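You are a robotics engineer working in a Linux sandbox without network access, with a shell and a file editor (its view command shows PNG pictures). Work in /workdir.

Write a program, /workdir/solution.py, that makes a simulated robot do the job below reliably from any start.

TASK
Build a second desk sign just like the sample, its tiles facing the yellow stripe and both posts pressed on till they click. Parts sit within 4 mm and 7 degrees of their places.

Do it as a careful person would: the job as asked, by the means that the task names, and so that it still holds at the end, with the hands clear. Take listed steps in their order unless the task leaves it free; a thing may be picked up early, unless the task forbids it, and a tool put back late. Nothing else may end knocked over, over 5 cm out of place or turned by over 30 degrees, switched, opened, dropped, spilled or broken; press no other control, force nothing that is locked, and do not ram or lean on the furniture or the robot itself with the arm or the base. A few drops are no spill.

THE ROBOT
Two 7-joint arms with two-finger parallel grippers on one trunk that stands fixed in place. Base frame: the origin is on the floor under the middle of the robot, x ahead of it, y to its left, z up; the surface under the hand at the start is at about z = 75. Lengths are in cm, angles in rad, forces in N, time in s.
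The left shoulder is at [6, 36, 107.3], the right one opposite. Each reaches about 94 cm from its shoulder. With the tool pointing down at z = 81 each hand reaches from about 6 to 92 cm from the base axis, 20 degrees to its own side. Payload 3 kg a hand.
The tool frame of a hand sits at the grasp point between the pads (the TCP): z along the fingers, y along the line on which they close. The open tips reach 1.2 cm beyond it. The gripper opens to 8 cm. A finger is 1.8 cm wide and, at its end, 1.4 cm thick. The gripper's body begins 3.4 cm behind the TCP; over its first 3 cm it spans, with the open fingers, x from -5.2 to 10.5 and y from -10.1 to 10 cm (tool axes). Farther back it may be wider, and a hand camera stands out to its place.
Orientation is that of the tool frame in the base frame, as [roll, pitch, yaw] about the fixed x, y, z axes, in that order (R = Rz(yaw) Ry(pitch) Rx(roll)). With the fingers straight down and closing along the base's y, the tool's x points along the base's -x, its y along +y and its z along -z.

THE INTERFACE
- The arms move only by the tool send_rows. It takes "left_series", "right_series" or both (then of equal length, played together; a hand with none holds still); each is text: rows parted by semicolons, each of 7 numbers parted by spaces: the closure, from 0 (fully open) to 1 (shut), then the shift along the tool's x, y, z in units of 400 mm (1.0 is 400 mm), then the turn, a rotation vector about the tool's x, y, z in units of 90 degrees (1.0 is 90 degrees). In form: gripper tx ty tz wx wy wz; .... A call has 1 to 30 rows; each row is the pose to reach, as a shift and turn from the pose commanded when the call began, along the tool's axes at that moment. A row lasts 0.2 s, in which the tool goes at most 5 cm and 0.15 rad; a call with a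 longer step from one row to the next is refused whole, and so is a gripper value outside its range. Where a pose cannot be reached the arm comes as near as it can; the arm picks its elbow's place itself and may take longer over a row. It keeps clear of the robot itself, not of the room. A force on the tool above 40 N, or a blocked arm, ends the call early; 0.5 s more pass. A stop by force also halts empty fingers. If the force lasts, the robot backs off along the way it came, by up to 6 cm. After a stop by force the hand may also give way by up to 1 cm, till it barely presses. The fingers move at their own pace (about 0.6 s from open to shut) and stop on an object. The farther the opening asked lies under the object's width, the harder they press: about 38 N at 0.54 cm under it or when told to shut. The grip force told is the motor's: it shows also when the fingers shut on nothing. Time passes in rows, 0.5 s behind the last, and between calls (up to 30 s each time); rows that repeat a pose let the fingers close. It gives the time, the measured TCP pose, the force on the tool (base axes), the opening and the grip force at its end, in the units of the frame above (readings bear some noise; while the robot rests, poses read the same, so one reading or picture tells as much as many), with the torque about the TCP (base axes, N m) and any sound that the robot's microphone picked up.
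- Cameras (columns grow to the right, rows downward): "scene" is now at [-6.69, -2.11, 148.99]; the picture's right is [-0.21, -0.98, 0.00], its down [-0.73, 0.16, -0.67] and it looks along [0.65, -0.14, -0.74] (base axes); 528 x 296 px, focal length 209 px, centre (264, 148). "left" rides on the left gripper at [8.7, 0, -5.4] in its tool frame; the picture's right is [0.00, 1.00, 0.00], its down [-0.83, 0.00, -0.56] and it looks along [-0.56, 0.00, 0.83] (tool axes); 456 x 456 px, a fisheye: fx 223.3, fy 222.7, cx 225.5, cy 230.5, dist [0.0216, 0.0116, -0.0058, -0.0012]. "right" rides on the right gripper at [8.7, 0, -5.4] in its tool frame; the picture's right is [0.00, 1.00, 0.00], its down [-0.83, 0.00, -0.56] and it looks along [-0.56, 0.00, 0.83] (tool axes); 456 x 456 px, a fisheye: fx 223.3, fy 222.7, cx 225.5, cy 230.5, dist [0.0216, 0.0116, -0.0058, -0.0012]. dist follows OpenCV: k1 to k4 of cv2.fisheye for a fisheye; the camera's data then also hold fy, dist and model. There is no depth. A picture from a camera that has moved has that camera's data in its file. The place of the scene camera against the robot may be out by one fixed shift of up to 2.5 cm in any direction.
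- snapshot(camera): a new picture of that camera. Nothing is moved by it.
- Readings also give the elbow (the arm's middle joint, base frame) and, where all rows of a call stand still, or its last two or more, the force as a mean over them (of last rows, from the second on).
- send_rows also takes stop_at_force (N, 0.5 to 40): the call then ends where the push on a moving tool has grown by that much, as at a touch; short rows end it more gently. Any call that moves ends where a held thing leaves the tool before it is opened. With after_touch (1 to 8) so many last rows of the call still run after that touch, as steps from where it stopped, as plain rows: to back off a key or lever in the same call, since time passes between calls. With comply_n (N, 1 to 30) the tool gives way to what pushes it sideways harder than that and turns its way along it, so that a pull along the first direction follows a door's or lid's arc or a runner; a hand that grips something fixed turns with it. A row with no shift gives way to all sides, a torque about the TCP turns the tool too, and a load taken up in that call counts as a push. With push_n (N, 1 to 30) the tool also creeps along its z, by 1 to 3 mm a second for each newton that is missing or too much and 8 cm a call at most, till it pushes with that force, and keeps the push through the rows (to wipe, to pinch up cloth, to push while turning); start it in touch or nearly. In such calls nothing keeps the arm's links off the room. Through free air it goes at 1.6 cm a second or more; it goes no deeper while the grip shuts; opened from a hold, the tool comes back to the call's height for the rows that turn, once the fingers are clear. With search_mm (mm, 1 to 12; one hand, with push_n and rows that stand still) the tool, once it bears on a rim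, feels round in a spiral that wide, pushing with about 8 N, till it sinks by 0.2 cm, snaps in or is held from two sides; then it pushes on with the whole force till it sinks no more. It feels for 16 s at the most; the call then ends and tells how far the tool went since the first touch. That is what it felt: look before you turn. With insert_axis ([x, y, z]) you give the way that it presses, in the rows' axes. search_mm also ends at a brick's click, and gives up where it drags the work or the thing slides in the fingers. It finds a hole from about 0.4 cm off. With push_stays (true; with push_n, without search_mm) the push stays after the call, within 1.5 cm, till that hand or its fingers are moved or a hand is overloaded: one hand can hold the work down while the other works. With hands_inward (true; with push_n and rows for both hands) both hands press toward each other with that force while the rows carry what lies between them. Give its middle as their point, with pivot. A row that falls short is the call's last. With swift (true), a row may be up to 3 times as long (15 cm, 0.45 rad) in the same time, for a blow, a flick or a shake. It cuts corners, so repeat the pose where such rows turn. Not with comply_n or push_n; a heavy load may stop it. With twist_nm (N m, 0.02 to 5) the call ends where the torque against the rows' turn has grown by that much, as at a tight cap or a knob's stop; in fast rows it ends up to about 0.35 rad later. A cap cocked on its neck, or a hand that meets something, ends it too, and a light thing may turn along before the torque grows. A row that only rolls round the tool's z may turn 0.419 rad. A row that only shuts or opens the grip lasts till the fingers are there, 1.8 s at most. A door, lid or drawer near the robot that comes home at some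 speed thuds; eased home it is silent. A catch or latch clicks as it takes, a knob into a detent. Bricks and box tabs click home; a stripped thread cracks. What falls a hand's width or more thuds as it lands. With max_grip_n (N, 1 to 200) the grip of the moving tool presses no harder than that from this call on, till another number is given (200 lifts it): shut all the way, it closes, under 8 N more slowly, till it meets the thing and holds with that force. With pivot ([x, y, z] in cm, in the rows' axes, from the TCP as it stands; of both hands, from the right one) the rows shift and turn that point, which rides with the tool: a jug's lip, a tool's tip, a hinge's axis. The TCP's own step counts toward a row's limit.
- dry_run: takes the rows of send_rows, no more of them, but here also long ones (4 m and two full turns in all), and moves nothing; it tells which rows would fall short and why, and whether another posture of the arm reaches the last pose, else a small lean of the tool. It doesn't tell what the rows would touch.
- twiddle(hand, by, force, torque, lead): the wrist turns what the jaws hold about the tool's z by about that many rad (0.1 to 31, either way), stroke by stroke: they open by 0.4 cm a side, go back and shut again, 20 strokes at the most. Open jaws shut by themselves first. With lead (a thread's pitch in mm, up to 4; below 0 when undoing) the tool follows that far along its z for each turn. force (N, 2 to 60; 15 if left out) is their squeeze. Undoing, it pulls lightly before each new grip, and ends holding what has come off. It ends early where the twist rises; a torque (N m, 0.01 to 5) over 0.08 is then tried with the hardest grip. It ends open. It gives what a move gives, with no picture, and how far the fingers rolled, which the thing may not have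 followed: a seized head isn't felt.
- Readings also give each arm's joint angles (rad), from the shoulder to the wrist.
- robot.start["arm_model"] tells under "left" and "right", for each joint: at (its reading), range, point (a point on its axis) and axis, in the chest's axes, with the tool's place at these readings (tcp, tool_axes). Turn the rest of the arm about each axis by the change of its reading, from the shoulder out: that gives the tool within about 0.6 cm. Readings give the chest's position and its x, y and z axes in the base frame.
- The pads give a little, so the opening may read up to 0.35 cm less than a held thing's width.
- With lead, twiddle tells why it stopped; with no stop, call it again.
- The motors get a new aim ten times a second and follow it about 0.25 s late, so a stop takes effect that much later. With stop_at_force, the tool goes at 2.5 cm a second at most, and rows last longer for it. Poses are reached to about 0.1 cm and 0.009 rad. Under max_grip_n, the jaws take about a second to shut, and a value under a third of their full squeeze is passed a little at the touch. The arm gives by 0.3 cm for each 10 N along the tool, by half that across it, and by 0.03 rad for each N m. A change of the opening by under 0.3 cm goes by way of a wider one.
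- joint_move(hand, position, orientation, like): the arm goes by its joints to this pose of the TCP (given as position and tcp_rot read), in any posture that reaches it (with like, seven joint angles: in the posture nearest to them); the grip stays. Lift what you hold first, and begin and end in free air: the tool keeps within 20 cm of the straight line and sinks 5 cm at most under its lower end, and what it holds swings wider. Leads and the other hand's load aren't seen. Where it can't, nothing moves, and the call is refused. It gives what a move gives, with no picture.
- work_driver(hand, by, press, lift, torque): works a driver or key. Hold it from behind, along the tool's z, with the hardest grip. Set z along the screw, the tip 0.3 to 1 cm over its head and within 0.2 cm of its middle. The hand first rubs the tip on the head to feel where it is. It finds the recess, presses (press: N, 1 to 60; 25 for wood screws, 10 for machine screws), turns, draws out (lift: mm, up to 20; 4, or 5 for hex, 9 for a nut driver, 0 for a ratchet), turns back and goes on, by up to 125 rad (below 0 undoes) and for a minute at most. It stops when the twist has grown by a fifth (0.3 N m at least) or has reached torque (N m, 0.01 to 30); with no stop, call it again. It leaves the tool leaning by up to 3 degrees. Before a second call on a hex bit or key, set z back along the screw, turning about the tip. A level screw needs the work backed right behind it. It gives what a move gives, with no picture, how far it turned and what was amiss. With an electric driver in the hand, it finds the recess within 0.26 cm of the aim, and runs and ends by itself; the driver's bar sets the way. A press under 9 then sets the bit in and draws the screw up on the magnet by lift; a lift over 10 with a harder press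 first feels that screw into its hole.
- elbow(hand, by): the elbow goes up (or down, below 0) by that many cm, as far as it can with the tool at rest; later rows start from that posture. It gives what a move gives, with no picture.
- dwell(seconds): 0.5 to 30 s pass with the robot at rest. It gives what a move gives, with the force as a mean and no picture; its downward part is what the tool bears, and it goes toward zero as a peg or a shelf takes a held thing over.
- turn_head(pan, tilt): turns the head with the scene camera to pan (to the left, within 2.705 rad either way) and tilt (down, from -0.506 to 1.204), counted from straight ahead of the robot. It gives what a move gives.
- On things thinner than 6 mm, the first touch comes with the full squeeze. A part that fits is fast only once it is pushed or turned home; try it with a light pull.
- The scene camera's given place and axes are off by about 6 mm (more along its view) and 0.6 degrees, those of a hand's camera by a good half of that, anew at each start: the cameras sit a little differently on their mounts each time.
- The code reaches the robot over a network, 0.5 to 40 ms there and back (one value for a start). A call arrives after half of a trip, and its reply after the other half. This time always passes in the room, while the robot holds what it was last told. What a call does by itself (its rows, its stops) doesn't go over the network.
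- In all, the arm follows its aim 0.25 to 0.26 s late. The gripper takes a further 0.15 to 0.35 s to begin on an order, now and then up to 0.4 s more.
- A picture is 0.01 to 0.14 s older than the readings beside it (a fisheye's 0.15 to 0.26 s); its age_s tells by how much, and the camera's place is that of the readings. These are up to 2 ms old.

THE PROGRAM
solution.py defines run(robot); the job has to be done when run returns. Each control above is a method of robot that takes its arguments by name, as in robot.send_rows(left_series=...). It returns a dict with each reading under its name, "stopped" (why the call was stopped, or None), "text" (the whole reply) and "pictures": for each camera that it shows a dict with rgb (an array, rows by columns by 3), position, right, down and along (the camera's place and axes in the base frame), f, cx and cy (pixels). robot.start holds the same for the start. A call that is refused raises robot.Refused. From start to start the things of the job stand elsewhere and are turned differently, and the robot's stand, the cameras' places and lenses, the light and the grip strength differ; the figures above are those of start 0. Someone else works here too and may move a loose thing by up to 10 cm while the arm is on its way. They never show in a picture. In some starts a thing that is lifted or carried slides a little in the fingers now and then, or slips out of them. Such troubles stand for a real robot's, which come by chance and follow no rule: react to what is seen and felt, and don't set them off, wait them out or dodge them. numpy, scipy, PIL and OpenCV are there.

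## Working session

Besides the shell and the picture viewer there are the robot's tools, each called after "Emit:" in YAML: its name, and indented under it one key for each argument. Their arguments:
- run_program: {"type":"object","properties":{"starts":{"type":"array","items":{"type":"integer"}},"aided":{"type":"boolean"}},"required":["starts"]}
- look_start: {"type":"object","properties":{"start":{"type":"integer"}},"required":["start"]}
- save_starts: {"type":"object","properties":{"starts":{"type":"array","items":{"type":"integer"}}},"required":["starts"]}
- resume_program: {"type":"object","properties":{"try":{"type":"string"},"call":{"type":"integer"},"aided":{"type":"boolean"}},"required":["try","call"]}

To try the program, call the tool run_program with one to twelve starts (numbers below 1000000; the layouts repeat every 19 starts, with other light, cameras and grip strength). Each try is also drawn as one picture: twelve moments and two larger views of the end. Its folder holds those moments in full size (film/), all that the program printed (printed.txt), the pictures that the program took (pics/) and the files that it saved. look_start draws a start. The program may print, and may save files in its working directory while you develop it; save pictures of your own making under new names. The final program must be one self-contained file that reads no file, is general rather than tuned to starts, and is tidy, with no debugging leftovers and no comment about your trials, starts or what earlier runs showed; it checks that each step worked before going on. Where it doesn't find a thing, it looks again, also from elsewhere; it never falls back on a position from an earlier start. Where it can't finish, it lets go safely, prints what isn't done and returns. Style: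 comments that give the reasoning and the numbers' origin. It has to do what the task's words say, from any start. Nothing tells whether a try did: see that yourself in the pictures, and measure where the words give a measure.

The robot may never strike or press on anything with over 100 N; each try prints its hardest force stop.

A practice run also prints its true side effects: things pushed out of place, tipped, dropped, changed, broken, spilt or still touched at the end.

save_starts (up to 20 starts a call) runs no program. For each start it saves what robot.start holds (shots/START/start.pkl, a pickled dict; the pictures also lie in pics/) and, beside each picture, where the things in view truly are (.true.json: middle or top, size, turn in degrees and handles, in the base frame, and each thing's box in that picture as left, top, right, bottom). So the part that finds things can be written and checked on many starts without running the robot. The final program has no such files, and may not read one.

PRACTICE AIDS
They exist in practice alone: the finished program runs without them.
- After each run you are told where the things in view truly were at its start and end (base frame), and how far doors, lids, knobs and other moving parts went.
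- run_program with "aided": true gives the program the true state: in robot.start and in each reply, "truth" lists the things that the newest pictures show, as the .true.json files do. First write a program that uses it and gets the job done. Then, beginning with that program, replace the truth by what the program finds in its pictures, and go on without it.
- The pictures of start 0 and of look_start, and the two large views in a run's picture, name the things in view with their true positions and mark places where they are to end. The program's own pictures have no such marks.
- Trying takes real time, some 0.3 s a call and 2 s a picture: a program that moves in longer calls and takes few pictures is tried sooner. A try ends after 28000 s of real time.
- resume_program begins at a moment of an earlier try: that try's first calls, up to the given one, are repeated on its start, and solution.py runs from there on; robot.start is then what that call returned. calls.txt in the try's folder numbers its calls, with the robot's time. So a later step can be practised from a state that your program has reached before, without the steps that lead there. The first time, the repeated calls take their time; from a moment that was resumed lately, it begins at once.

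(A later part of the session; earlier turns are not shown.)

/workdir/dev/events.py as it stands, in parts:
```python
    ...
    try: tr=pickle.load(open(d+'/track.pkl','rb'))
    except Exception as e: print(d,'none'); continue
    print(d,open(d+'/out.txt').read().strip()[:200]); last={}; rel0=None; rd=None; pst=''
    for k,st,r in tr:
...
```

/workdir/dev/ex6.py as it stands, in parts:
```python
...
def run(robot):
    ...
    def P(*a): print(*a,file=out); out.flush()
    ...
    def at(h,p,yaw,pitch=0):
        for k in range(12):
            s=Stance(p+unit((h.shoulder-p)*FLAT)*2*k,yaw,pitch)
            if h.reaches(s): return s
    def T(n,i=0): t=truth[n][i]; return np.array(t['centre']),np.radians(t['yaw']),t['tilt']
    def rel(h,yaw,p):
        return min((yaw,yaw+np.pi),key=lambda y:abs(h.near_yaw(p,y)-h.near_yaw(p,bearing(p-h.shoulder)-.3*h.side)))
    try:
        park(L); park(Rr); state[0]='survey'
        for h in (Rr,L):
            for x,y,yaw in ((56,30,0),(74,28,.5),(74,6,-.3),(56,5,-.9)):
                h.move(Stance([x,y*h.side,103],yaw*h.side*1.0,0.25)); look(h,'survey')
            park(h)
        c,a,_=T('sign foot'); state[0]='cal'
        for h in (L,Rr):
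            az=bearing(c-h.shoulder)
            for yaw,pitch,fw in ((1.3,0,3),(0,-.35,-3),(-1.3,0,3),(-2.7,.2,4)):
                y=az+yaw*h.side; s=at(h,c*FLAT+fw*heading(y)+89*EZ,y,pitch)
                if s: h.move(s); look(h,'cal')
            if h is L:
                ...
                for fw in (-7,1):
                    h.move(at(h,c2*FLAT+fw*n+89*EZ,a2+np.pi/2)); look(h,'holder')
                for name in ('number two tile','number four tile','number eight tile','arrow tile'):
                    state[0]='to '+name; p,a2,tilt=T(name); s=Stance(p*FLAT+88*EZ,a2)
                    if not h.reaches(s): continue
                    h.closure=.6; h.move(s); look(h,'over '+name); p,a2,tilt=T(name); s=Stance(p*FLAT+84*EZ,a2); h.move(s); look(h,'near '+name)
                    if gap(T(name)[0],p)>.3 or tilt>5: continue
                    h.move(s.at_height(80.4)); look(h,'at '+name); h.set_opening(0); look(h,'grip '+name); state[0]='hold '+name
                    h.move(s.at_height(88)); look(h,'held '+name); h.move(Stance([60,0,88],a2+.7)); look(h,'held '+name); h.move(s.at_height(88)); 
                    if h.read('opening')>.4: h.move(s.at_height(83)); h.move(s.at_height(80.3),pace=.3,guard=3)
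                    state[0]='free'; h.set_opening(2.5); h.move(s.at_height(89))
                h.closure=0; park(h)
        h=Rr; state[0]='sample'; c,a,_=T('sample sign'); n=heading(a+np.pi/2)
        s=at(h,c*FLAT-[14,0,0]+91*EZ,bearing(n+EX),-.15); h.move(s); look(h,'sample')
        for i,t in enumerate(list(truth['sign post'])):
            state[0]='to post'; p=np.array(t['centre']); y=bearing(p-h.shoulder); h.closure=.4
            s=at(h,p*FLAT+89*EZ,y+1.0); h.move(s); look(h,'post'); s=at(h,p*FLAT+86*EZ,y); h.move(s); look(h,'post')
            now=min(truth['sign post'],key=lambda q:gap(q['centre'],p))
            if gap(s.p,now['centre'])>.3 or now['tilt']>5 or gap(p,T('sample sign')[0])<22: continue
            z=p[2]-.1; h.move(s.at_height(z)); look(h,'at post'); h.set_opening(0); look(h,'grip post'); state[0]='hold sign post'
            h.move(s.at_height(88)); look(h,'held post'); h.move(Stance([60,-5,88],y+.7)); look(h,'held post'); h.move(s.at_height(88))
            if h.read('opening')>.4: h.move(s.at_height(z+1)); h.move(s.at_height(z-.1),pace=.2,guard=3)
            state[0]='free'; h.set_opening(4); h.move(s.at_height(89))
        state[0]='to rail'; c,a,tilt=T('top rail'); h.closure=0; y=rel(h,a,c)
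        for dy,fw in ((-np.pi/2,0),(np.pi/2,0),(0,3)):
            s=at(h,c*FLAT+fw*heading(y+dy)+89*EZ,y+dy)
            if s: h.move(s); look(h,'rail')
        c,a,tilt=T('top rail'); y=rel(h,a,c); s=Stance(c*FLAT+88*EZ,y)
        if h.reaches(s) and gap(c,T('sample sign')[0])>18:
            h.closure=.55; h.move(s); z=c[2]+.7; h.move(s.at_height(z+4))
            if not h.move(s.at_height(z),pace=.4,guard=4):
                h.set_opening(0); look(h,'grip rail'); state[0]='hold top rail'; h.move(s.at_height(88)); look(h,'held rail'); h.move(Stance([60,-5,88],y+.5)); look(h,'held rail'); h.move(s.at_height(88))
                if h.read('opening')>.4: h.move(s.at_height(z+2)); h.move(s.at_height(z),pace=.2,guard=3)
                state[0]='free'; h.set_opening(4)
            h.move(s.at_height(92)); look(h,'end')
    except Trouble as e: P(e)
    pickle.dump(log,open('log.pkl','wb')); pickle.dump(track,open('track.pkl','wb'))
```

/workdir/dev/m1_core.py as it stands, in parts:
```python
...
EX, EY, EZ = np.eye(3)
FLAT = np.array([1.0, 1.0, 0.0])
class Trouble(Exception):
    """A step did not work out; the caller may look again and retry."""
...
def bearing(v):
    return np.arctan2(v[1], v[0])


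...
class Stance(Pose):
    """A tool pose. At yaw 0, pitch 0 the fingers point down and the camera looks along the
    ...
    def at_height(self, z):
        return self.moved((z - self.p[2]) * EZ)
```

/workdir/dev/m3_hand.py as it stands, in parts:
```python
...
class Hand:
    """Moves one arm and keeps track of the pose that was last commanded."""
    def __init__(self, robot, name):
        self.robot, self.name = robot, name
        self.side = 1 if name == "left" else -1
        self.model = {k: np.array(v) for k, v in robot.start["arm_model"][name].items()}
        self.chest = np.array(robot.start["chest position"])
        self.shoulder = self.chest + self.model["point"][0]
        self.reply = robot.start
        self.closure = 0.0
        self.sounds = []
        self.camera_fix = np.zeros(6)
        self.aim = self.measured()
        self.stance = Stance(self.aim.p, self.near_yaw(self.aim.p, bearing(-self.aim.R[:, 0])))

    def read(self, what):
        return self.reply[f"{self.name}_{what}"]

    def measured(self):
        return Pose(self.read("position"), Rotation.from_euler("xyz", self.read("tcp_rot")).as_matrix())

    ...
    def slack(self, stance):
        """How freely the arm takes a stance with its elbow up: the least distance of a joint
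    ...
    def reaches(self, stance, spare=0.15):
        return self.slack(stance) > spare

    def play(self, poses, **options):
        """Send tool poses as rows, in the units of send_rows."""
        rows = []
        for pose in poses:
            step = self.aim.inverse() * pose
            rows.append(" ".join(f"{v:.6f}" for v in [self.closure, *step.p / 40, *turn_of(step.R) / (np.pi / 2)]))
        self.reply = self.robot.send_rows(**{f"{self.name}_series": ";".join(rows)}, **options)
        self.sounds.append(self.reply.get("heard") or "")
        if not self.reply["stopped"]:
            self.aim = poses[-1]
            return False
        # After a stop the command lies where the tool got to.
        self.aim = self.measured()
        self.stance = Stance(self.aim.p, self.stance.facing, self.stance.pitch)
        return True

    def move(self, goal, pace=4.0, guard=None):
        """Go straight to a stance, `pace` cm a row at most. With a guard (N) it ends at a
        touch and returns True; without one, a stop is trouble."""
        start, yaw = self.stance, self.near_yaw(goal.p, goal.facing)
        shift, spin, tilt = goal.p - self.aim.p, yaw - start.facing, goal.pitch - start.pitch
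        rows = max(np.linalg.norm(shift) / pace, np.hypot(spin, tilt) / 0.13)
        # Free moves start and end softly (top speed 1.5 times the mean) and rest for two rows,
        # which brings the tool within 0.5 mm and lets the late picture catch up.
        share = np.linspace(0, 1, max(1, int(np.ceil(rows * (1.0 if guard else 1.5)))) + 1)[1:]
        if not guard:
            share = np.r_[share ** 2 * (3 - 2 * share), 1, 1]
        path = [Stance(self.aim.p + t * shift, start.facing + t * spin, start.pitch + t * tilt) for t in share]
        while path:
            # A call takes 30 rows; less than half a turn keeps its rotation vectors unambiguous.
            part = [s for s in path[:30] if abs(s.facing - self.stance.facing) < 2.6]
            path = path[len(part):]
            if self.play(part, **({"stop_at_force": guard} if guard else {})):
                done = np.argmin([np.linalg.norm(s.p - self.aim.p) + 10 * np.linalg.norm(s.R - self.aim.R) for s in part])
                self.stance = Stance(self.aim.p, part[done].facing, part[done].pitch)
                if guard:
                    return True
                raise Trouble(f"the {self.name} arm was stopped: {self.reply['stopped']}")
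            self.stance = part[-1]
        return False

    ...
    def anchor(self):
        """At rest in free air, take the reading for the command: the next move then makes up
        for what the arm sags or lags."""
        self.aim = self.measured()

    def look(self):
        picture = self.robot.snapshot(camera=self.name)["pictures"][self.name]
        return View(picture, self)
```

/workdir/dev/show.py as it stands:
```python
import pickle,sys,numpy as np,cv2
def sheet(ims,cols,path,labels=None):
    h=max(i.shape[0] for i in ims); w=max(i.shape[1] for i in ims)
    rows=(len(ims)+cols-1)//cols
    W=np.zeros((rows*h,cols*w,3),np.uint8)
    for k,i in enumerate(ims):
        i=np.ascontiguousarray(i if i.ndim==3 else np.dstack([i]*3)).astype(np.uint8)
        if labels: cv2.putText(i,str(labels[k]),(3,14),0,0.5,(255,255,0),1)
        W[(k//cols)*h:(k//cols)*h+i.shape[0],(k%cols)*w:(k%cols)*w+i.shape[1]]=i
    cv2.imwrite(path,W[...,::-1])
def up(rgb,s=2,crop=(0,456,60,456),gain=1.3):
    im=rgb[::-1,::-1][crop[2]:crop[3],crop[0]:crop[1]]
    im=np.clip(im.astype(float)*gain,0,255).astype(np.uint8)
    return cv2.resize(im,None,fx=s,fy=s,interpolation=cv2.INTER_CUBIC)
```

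Emit:
run_program:
  starts: [19]

```text
start 19: the program ran to its end; ended at 11 s after 9 calls; force stops 0; side effects: none; picture: runs/009_start19/film.png
truly, at the start (base frame, cm): sign foot middle [59.7, -15.8, 76.5], turned -84.0 degrees; number eight tile middle [55.9, 23.5, 79.0], turned -79.0 degrees; number two tile middle [58.4, 10.5, 79.0], turned -79.0 degrees; arrow tile middle [64.2, 25.1, 79.0], turned -79.0 degrees; number four tile middle [65.4, 18.6, 79.0], turned -79.0 degrees; top rail middle [60.6, -40.4, 77.0], turned 144.0 degrees; sign post middle [68.7, -13.1, 77.7], turned -90.0 degrees; sign post middle [51.9, -21.8, 77.7], turned 152.0 degrees; number three tile middle [57.2, 17.0, 79.0], turned -79.0 degrees; post holder middle [57.3, -35.4, 76.0], turned -94.0 degrees; number six tile middle [66.7, 12.1, 79.0], turned -79.0 degrees; tile holder middle [61.3, 17.8, 76.1], turned -79.0 degrees; sample sign middle [81.3, -38.0, 80.2], turned -69.0 degrees; front right aerial middle [87.0, 30.3, 82.0], turned to -16.2 degrees (shut 0.0, open -75.0); clear tape roll middle [80.1, -22.2, 75.6], turned -90.0 degrees; network plug middle [87.6, 37.9, 77.9], turned -99.0 degrees
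truly, at the end (base frame, cm): sign foot middle [59.7, -15.8, 76.5], turned -84.0 degrees; number eight tile middle [55.9, 23.5, 79.0], turned -79.0 degrees; number two tile middle [58.4, 10.5, 79.0], turned -79.0 degrees; arrow tile middle [64.2, 25.1, 79.0], turned -79.0 degrees; number four tile middle [65.4, 18.6, 79.0], turned -79.0 degrees; top rail middle [60.6, -40.4, 77.0], turned 144.0 degrees; sign post middle [68.7, -13.1, 77.7], turned -90.0 degrees; sign post middle [51.9, -21.8, 77.7], turned 152.0 degrees; number three tile middle [57.2, 17.0, 79.0], turned -79.0 degrees; number six tile middle [66.7, 12.1, 79.0], turned -79.0 degrees; tile holder middle [61.3, 17.8, 76.1], turned -79.0 degrees; tape spindle middle [82.2, -6.3, 78.7], turned 90.0 degrees; empty tape core middle [82.2, -6.6, 78.7], turned 100.0 degrees; tape dispenser middle [81.2, -6.3, 77.6], turned -90.0 degrees; front right aerial middle [87.0, 30.3, 82.0], turned to -16.2 degrees (shut 0.0, open -75.0); clear tape roll middle [80.1, -22.2, 75.6], turned -90.0 degrees
truly, parts that move: front right aerial turns from 0 (shut) to -75 (open) degrees: -16.2 at the start, -16.2 to -16.2 on the way, -16.2 at the end
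```

```bash
cd /workdir; cat runs/009_start19/out.txt | cut -c1-1500 | sed -n '40,110p'
```

```text
right_tcp_rot: [3.14, -0.253, 2.641]
right_contact_force: [-0.8, -0.2, -0.4]
right_mean force: [0.42, 0.09, -0.19]
right_ft_torque: [-0.02, 0.03, -0.03]
right_opening: 7.98
right_finger_force: 0.1
right_joint angles: [0.049, 0.62, 0.04, 1.25, 0.119, 1.485, 0.562]
right_elbow: [30.98, -34.4, 128.08]
right joints allow a turn about the tool's z of: [1.571, -4.538]
chest position: [-0.0, 0.01, 107.31]
chest axes: [[1.0, 0.0, 0.0], [0.0, 1.0, 0.0], [0.0, 0.0, 1.0]]
dict_keys(['stopped', 'text', 'time_s', 'left_position', 'left_tcp_rot', 'left_contact_force', 'left_mean force', 'left_ft_torque', 'left_opening', 'left_finger_force', 'left_joint angles', 'left_elbow', 'right_position', 'right_tcp_rot', 'right_contact_force', 'right_mean force', 'right_ft_torque', 'right_opening', 'right_finger_force', 'right_joint angles', 'right_elbow', "right joints allow a turn about the tool's z of", 'chest position', 'chest axes', 'pictures'])

DRY right hand would fall short: row 9, 10, 11, 12 (row 9: the arm is stretched; short by 1.8 cm and 0.07 rad; no clear posture reaches the last pose from here; it does with the tool turned by [0.454, -0.244, -0.087] rad about the base axes)
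{'right_series': '0.000000 0.007154 0.013515 0.001827 0.003528 0.000000 -0.013817;0.000000 0.026571 0.050198 0.006785 0.013104 0.000000 -0.051320;0.000000 0.055185 0.104257 0.014091 0.027216 0.000000 -0.106588;0.000000 0.089931 0.169900 0.022963 0.044353 0.000000 -0.173699;0.000000 0.127743 0.241335 0.032618 0.063001 0.000000 -0.246732;0.000000 0.165555 0.312770 0.042273 0.081649 0.000000 -0.319764;0.000000 0.200302 0.378414 0.051145 0.098785 0.000000 -0.386875;0.000000 0.228916 0.432473 0.058452 0.112898 0.000000 -0.442143;0.000000 0.248333 0.469156 0.063410 0.122474 0.000000 -0.479646;0.000000 0.255487 0.482670 0.065236 0.126002 0.000000 -0.493463;0.000000 0.255487 0.482670 0.065236 0.126002 0.000000 -0.493463;0.000000 0.255487 0.482670 0.065236 0.126002 0.000000 -0.493463'}
time_s: 9.1
left_position: [57.02, 23.81, 105.57]
left_tcp_rot: [3.142, 0.0, 3.142]
left_contact_force: [-0.3, -0.1, 0.2]
left_ft_torque: [0.0, 0.02, -0.02]
left_opening: 8.03
left_finger_force: 0.0
left_joint angles: [0.103, -0.051, 0.129, 2.171, 0.007, 1.021, 0.229]
left_elbow: [12.54, 34.17, 139.19]
right_position: [73.98, -8.81, 103.09]
right_tcp_rot: [3.142, -0.246, -2.943]
right_contact_force: [-0.3, 1.2, -0.1]
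right_ft_torque: [-0.03, -0.02, -0.02]
right_opening: 7.98
right_finger_force: 0.0
right_joint angles: [0.332, 1.073, 0.133, 0.454, -0.068, 1.861, 0.199]
right_elbow: [35.59, -24.9, 115.13]
right hand out of reach, approached as far as the arm can: row 8 (row 8: the arm is stretched; short by 0.6 cm and 0.017 rad)
right joints allow a turn about the tool's z of: [1.92, -3.84]
chest position: [-0.01, 0.01, 107.31]
chest axes: [[1.0, 0.0001, 0.0], [-0.0001, 1.0, 0.0], [0.0, 0.0, 1.0]]
dict_keys(['stopped', 'text', 'time_s', 'left_position', 'left_tcp_rot', 'left_contact_force', 'left_ft_torque', 'left_opening', 'left_finger_force', 'left_joint angles', 'left_elbow', 'right_position', 'right_tcp_rot', 'right_contact_force', 'right_ft_torque', 'right_opening', 'right_finger_force', 'right_joint angles', 'right_elbow', 'right hand out of reach, approached as far as the arm can', "right joints allow a turn about the tool's z of", 'chest position', 'chest axes', 'pictures'])

DRY every row is in reach
{'right_series': '0.000000 0.022677 0.008689 0.005790 0.005235 -0.000000 -0.020501;0.000000 0.081160 0.031099 0.020723 0.018735 -0.000000 -0.073372;0.000000 0.161126 0.061741 0.041142 0.037194 0.000000 -0.145665;0.000000 0.248253 0.095127 0.063389 0.057307 -0.000000 -0.224432;0.000000 0.328219 0.125768 0.083808 0.075766 0.000000 -0.296725;0.000000 0.386702 0.148178 0.098741 0.089267 -0.000000 -0.349596;0.000000 0.409378 0.156868 0.104531 0.094501 0.000000 -0.370097;0.000000 0.409378 0.156868 0.104531 0.094501 0.000000 -0.370097;0.000000 0.409378 0.156868 0.104531 0.094501 0.000000 -0.370097'}
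time_s: 11.4
left_position: [57.03, 23.8, 105.57]
left_tcp_rot: [3.142, 0.0, 3.142]
left_contact_force: [0.2, 0.1, 0.5]
left_mean force: [0.16, -0.22, -0.03]
left_ft_torque: [0.02, 0.0, 0.04]
left_opening: 8.03
left_finger_force: 0.2
left_joint angles: [0.103, -0.051, 0.129, 2.171, 0.007, 1.021, 0.229]
left_elbow: [12.54, 34.17, 139.19]
right_position: [55.99, -5.98, 103.07]
right_tcp_rot: [-3.138, -0.248, -2.342]
right_contact_force: [0.1, -0.2, 0.1]
right_mean force: [-0.35, 0.15, 0.48]
right_ft_torque: [0.03, -0.01, 0.02]
right_opening: 7.98
right_finger_force: 0.0
right_joint angles: [0.365, 0.288, 0.218, 1.761, -0.12, 1.344, -0.176]
right_elbow: [21.14, -28.42, 135.0]
right joints allow a turn about the tool's z of: [2.269, -3.491]
chest position: [-0.0, 0.01, 107.31]
chest axes: [[1.0, 0.0, 0.0], [0.0, 1.0, 0.0], [0.0, 0.0, 1.0]]
dict_keys(['stopped', 'text', 'time_s', 'left_position', 'left_tcp_rot', 'left_contact_force', 'left_mean force', 'left_ft_torque', 'left_opening', 'left_finger_force', 'left_joint angles', 'left_elbow', 'right_position', 'right_tcp_rot', 'right_contact_force', 'right_mean force', 'right_ft_torque', 'right_opening', 'right_finger_force', 'right_joint angles', 'right_elbow', "right joints allow a turn about the tool's z of", 'chest position', 'chest axes', 'pictures'])
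```

```bash
cd /workdir
python3 - <<'E'
import re
s=open('dev/m3_hand.py').read()
s=s.replace('''        if not self.reply["stopped"]:
            self.aim = poses[-1]
            return False
        # After a stop the command lies where the tool got to.
        self.aim = self.measured()
        self.stance = Stance(self.aim.p, self.stance.facing, self.stance.pitch)
        return True
''','''        self.stop = self.reply["stopped"] or next((k for k in self.reply if "out of reach" in k), None)
        # After a stop the command lies where the tool got to.
        self.aim = self.measured() if self.stop else poses[-1]
        return bool(self.stop)
''')
s=s.replace('''                if guard:
                    return True
                raise Trouble(f"the {self.name} arm was stopped: {self.reply['stopped']}")''','''                if guard and self.reply["stopped"]:
                    return True
                raise Trouble(f"the {self.name} arm was stopped: {self.stop}")''')
s=s.replace('''    def look(self):
''','''    def look(self):
        self.anchor()
''')
s=s.replace("        self.sounds = []\n","        self.sounds, self.stop = [], None\n")
open('dev/m3_hand.py','w').write(s)
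E
cat > /tmp/a.py <<'E'
import pickle,sys
exec(open('dev/m1_core.py').read()+open('dev/m2_view.py').read()+open('dev/m3_hand.py').read())
class R: start=pickle.load(open('shots/0/start.pkl','rb'))
h=Hand(R,'right')
for y in (-14,-12,-10,-8,-6): print(y,h.slack(Stance([74,y,103],.2,.25)))
for z in (80,85,90,95,100,103):
  for pitch in (-.3,0,.25,.5):
    d=[d for d in np.arange(60,100,.5) if h.reaches(Stance([6+d,-36,z],0,pitch),.2)]
    print(z,pitch,max(d) if d else None,end=' | ')
  print()
E
python3 /tmp/a.py
cat > /tmp/b.py <<'E'
import pickle,sys; sys.path.insert(0,'dev')
from show import *
L=pickle.load(open('runs/008_start19/log.pkl','rb'))
S=[l for l in L if l['tag']=='survey']
sheet([up(l['raw'],1) for l in S],4,'/tmp/s.png',[l['hand']+str(l['tool'][0].round()) for l in S])
E
python3 /tmp/b.py
```

```text
-14 0.4228121634664651
-12 0.3353054940305916
-10 0.21211795493931485
-8 -1.0
-6 -1.0
80 -0.3 85.0 | 80 0 80.0 | 80 0.25 74.5 | 80 0.5 69.0 | 
85 -0.3 85.5 | 85 0 80.0 | 85 0.25 75.0 | 85 0.5 69.0 | 
90 -0.3 86.0 | 90 0 80.0 | 90 0.25 74.5 | 90 0.5 69.0 | 
95 -0.3 86.0 | 95 0 79.5 | 95 0.25 74.0 | 95 0.5 68.5 | 
100 -0.3 85.0 | 100 0 79.0 | 100 0.25 73.0 | 100 0.5 67.5 | 
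103 -0.3 85.0 | 103 0 78.5 | 103 0.25 72.5 | 103 0.5 67.0 | 
```

View /tmp/s.png

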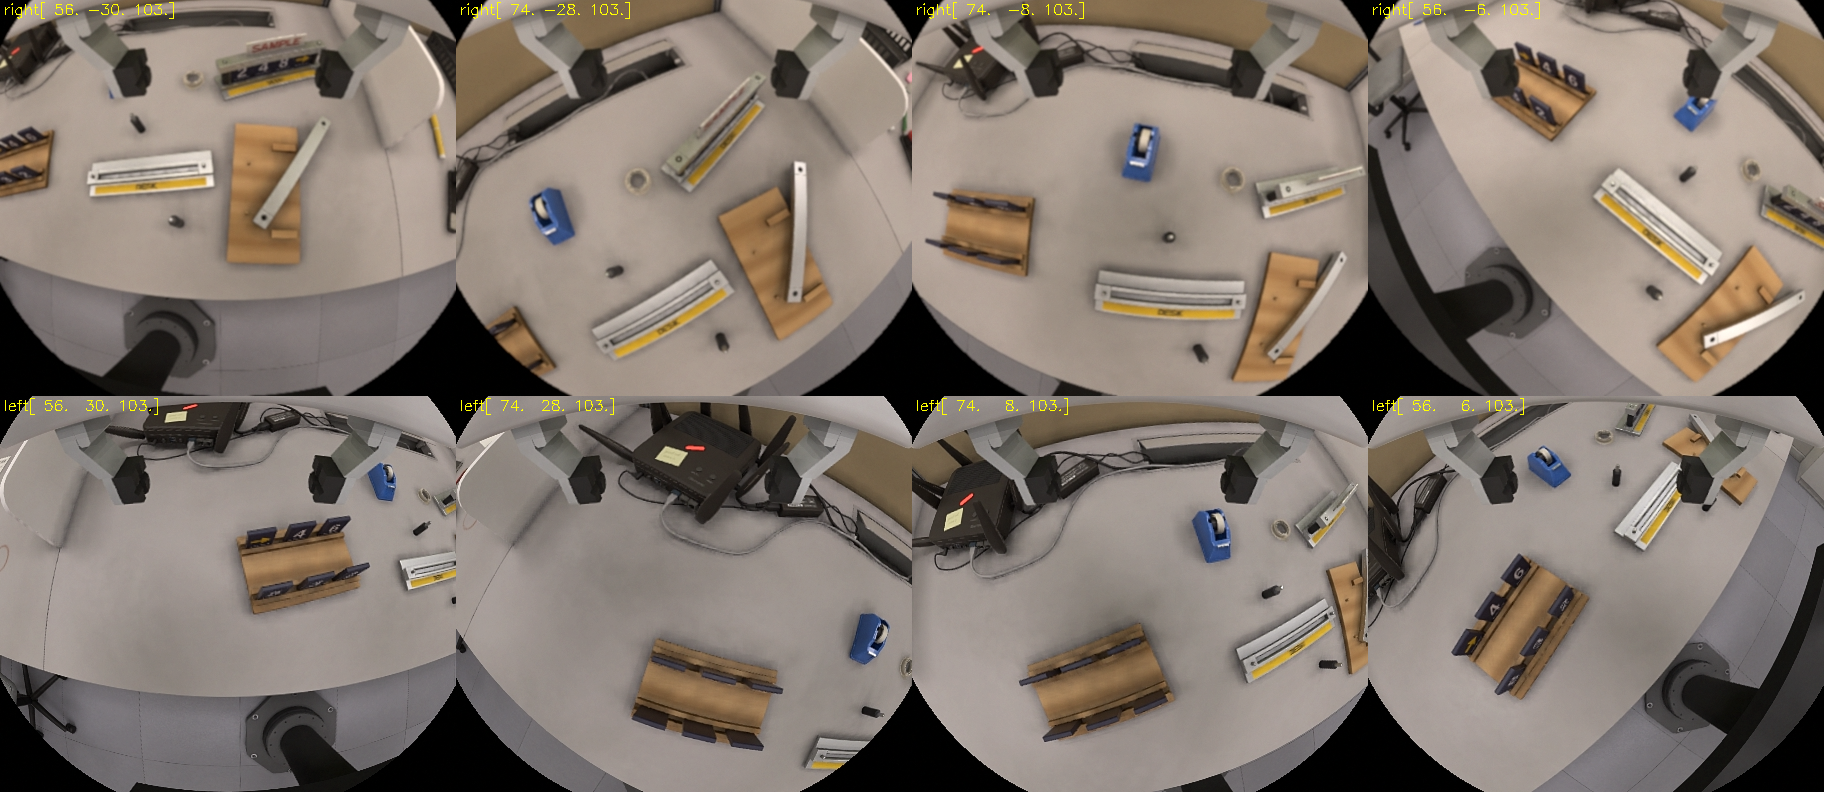

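```bash
cd /workdir; python3 - <<'E'
s=open('dev/ex6.py').read()
s=s.replace("h.move(Stance([x,y*h.side,103],yaw*h.side*1.0,0.25)); look(h,'survey')","h.move(at(h,np.array([x,y*h.side,103.]),yaw*h.side*1.0,0.25)); look(h,'survey')")
s=s.replace("except Trouble as e: P(e)","except Exception as e:\n        import traceback; P(traceback.format_exc()[-400:])")
open('dev/ex6.py','w').write(s)
E
cat dev/m1_core.py dev/m2_view.py dev/m3_hand.py dev/ex6.py > solution.py
```

```text
(no output)
```

Emit:
run_program:
  starts: [19,20,21]
  aided: true

```text
start 19: the program ran to its end; ended at 99 s after 65 calls; force stops 0; side effects: none; picture: runs/010_start19/film.png
truly, at the start (base frame, cm): sign foot middle [59.7, -15.8, 76.5], turned -84.0 degrees; number eight tile middle [55.9, 23.5, 79.0], turned -79.0 degrees; number two tile middle [58.4, 10.5, 79.0], turned -79.0 degrees; arrow tile middle [64.2, 25.1, 79.0], turned -79.0 degrees; number four tile middle [65.4, 18.6, 79.0], turned -79.0 degrees; top rail middle [60.6, -40.4, 77.0], turned 144.0 degrees; sign post middle [68.7, -13.1, 77.7], turned -90.0 degrees; sign post middle [51.9, -21.8, 77.7], turned 152.0 degrees; number three tile middle [57.2, 17.0, 79.0], turned -79.0 degrees; post holder middle [57.3, -35.4, 76.0], turned -94.0 degrees; number six tile middle [66.7, 12.1, 79.0], turned -79.0 degrees; tile holder middle [61.3, 17.8, 76.1], turned -79.0 degrees; sample sign middle [81.3, -38.0, 80.2], turned -69.0 degrees; front right aerial middle [87.0, 30.3, 82.0], turned to -16.2 degrees (shut 0.0, open -75.0); clear tape roll middle [80.1, -22.2, 75.6], turned -90.0 degrees; network plug middle [87.6, 37.9, 77.9], turned -99.0 degrees
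truly, at the end (base frame, cm): sign foot middle [59.7, -15.8, 76.5], turned -84.0 degrees; number eight tile middle [55.8, 23.5, 79.0], turned -79.0 degrees; number two tile middle [58.3, 10.4, 79.0], turned -78.0 degrees; arrow tile middle [64.1, 25.1, 79.0], turned -79.0 degrees; number four tile middle [67.7, -4.2, 77.2], turned 129.0 degrees; top rail middle [60.6, -40.4, 77.0], turned 144.0 degrees; sign post middle [68.7, -13.1, 77.7], turned -90.0 degrees; sign post middle [51.9, -21.8, 77.7], turned 152.0 degrees; number six tile middle [66.6, 12.1, 79.0], turned -79.0 degrees; number three tile middle [57.1, 17.0, 79.0], turned -79.0 degrees; tile holder middle [61.2, 17.8, 76.1], turned -79.0 degrees; tape dispenser middle [81.2, -6.3, 77.6], turned -90.0 degrees; empty tape core middle [82.2, -6.6, 78.7], turned 100.0 degrees; clear tape roll middle [80.1, -22.2, 75.6], turned -90.0 degrees; post holder middle [57.3, -35.4, 76.0], turned -94.0 degrees; network cable middle [96.1, 1.5, 74.5]
truly, parts that move: front right aerial turns from 0 (shut) to -75 (open) degrees: -16.2 at the start, -16.2 to -16.2 on the way, -16.2 at the end; right aerial turns from 0 (shut) to -75 (open) degrees: -5.1 at the start, -5.1 to -5.1 on the way, -5.1 at the end; tape end slides from 0 (shut) to 90 (open) mm: 0 at the start, 0 to 0 on the way, 0 at the end

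start 20: the program ran to its end; ended at 236 s after 146 calls; force stops 0; side effects: none; picture: runs/010_start20/film.png
truly, at the start (base frame, cm): sign foot middle [62.6, 8.3, 76.5], turned -161.0 degrees; number eight tile middle [67.2, 36.2, 79.0], turned -88.0 degrees; number two tile middle [67.6, 23.0, 79.0], turned -88.0 degrees; arrow tile middle [75.6, 36.5, 79.0], turned -88.0 degrees; number four tile middle [75.8, 29.9, 79.0], turned -88.0 degrees; top rail middle [82.5, -21.0, 76.1], turned -85.0 degrees; sign post middle [84.1, 5.0, 77.7], turned -26.0 degrees; sign post middle [71.5, -3.6, 77.7], turned -95.0 degrees; post holder middle [68.5, -20.0, 76.0], turned -90.0 degrees; number three tile middle [67.4, 29.6, 79.0], turned -88.0 degrees; tile holder middle [71.6, 29.7, 76.1], turned -88.0 degrees; number six tile middle [76.0, 23.3, 79.0], turned -88.0 degrees; clear tape roll middle [90.1, -7.2, 75.6], turned -90.0 degrees; sample sign middle [92.5, -23.9, 80.2], turned -106.0 degrees
truly, at the end (base frame, cm): sign foot middle [62.6, 8.3, 76.5], turned -161.0 degrees; number eight tile middle [67.1, 36.0, 79.0], turned -88.0 degrees; number two tile middle [67.5, 23.1, 79.0], turned -88.0 degrees; arrow tile middle [75.5, 36.6, 79.0], turned -88.0 degrees; number four tile middle [75.7, 30.0, 79.0], turned -88.0 degrees; top rail middle [82.5, -21.0, 76.1], turned -85.0 degrees; sign post middle [84.1, 5.0, 77.7], turned -26.0 degrees; sign post middle [71.3, -3.6, 77.7], turned -95.0 degrees; sample sign middle [92.5, -23.9, 80.2], turned -106.0 degrees; clear tape roll middle [90.1, -7.2, 75.6], turned -90.0 degrees; post holder middle [68.5, -20.0, 76.0], turned -90.0 degrees; empty tape core middle [92.2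, 8.3, 78.7], turned 100.0 degrees; tape spindle middle [92.2, 8.7, 78.7], turned 90.0 degrees; tape dispenser middle [91.2, 8.7, 77.6], turned -90.0 degrees; number three tile middle [67.3, 29.6, 79.0], turned -88.0 degrees; cable flap middle [116.0, -5.0, 76.7], turned to 27.0 degrees (shut 0.0, open 100.0)
truly, parts that move: stapler arm turns from 0 (shut) to 9 (open) degrees: -0 at the start, -0 to -0 on the way, -0 at the end; front right aerial turns from 0 (shut) to -75 (open) degrees: -16.2 at the start, -16.2 to -16.2 on the way, -16.2 at the end; tape end slides from 0 (shut) to 90 (open) mm: 0 at the start, 0 to 0 on the way, 0 at the end; right aerial turns from 0 (shut) to -75 (open) degrees: -5.1 at the start, -5.1 to -5.1 on the way, -5.1 at the end; cable flap turns from 0 (shut) to 100 (open) degrees: 27 at the start, 27 to 27 on the way, 27 at the end

start 21: the program ran to its end; ended at 242 s after 158 calls; force stops 0; side effects: none; picture: runs/010_start21/film.png
truly, at the start (base frame, cm): sign foot middle [57.9, -3.5, 76.5], turned -63.0 degrees; number eight tile middle [64.1, 26.1, 79.0], turned -83.0 degrees; number two tile middle [65.7, 13.0, 79.0], turned -83.0 degrees; arrow tile middle [72.4, 27.1, 79.0], turned -83.0 degrees; number four tile middle [73.3, 20.6, 79.0], turned -83.0 degrees; top rail middle [71.7, -40.3, 76.6], turned 116.0 degrees; sign post middle [61.8, -22.0, 75.8], turned -175.0 degrees; sign post middle [68.6, -21.9, 77.7], turned -125.0 degrees; number three tile middle [64.9, 19.5, 79.0], turned -83.0 degrees; number six tile middle [74.1, 14.0, 79.0], turned -83.0 degrees; tile holder middle [69.1, 20.1, 76.1], turned -83.0 degrees; post holder middle [67.7, -30.4, 76.0], turned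 -90.0 degrees; front right aerial middle [97.0, 35.3, 82.0], turned to -16.2 degrees (shut 0.0, open -75.0); empty tape core middle [92.2, -1.7, 78.7], turned 100.0 degrees; tape dispenser middle [91.2, -1.3, 77.6], turned -90.0 degrees
truly, at the end (base frame, cm): sign foot middle [57.9, -3.5, 76.5], turned -63.0 degrees; number eight tile middle [64.1, 25.9, 79.0], turned -83.0 degrees; number two tile middle [65.6, 13.2, 79.0], turned -82.0 degrees; arrow tile middle [72.5, 27.1, 79.0], turned -83.0 degrees; number four tile middle [73.2, 20.7, 79.0], turned -83.0 degrees; top rail middle [71.7, -40.3, 76.6], turned 116.0 degrees; sign post middle [61.8, -22.0, 75.8], turned -175.0 degrees; sign post middle [68.7, -21.9, 77.7], turned -124.0 degrees; post holder middle [67.7, -30.4, 76.0], turned -90.0 degrees; sample sign middle [90.4, -34.8, 80.2], turned -85.0 degrees; tape end middle [87.7, -17.1, 75.6], slid to 0.0 (shut 0.0, open 9.0); clear tape roll middle [90.1, -17.2, 75.6], turned -90.0 degrees; stapler arm middle [63.1, -75.1, 79.1], turned to -0.0 degrees (shut 0.0, open 9.0); highlighter middle [79.0, -75.0, 75.9], turned -10.0 degrees; stapler middle [63.0, -75.0, 76.6], turned -20.0 degrees; number three tile middle [64.9, 19.6, 79.0], turned -83.0 degrees
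truly, parts that move: front right aerial turns from 0 (shut) to -75 (open) degrees: -16.2 at the start, -16.2 to -16.2 on the way, -16.2 at the end; right aerial turns from 0 (shut) to -75 (open) degrees: -5.1 at the start, -5.1 to -5.1 on the way, -5.1 at the end; tape end slides from 0 (shut) to 90 (open) mm: 0 at the start, 0 to 0 on the way, 0 at the end; stapler arm turns from 0 (shut) to 9 (open) degrees: -0 at the start, -0 to -0 on the way, -0 at the end
```

```bash
cd /workdir; python3 dev/events.py runs/010_*; du -sh runs/010_*
```

```text
runs/010_start19 88],a2+.7)); look(h,'held '+name); h.move(s.at_height(88));
                                                   ~~~~~~^^^^^^^^^^^^^^^^^^^^^^^^^
  File "solution.py", line 247, in move
    raise Trouble
   slide 99.3 hold number four tile [-0.04 -0.01  1.38  0.  ] -> [-8.74  1.56 10.87  9.  ] z 88.02 op 0.01 [67.7, -4.2, 77.2]
runs/010_start20 
runs/010_start21 
26M	runs/010_start19
50M	runs/010_start20
53M	runs/010_start21
```

```bash
cd /workdir; python3 - <<'E'
s=open('dev/ex6.py').read()
s=s.replace("    def rel(h,yaw,p):",'''    def carry(h,s,via,tag):
        try:
            h.move(s.at_height(88)); look(h,tag); h.move(via); look(h,tag); h.move(s.at_height(88)); return True
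        except Trouble as e:
            P(tag,e,h.read('time_s')); st=state[0]; rb.dwell(seconds=1.5); p=h.stance.p.copy(); h.closure=0; state[0]='dropped'
            for d in (0,1.5,-1.5):
                y=bearing(p-h.shoulder)+d; q=at(h,p*FLAT+92*EZ,y)
                if q: h.move(q); look(h,'dropped '+st[5:])
            P([(t['centre'],t['yaw'],t['tilt']) for t in truth[st[5:]]]); return False
    def rel(h,yaw,p):''')
s=s.replace("""h.move(s.at_height(88)); look(h,'held '+name); h.move(Stance([60,0,88],a2+.7)); look(h,'held '+name); h.move(s.at_height(88)); ""","""if not carry(h,s,Stance([60,0,88],a2+.7),'held '+name): continue""")
s=s.replace("""h.move(s.at_height(88)); look(h,'held post'); h.move(Stance([60,-5,88],y+.7)); look(h,'held post'); h.move(s.at_height(88))""","""if not carry(h,s,Stance([60,-5,88],y+.7),'held post'): continue""")
s=s.replace("""h.move(s.at_height(88)); look(h,'held rail'); h.move(Stance([60,-5,88],y+.5)); look(h,'held rail'); h.move(s.at_height(88))
                if h.read('opening')>.4:""","""ok=carry(h,s,Stance([60,-5,88],y+.5),'held rail')
                if ok and h.read('opening')>.4:""")
open('dev/ex6.py','w').write(s)
E
cat dev/m1_core.py dev/m2_view.py dev/m3_hand.py dev/ex6.py > solution.py; python3 -c "import solution"; df -h /workdir | tail -1
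```

```text
/dev/vda        252G  1.8G   80G   3% /
```

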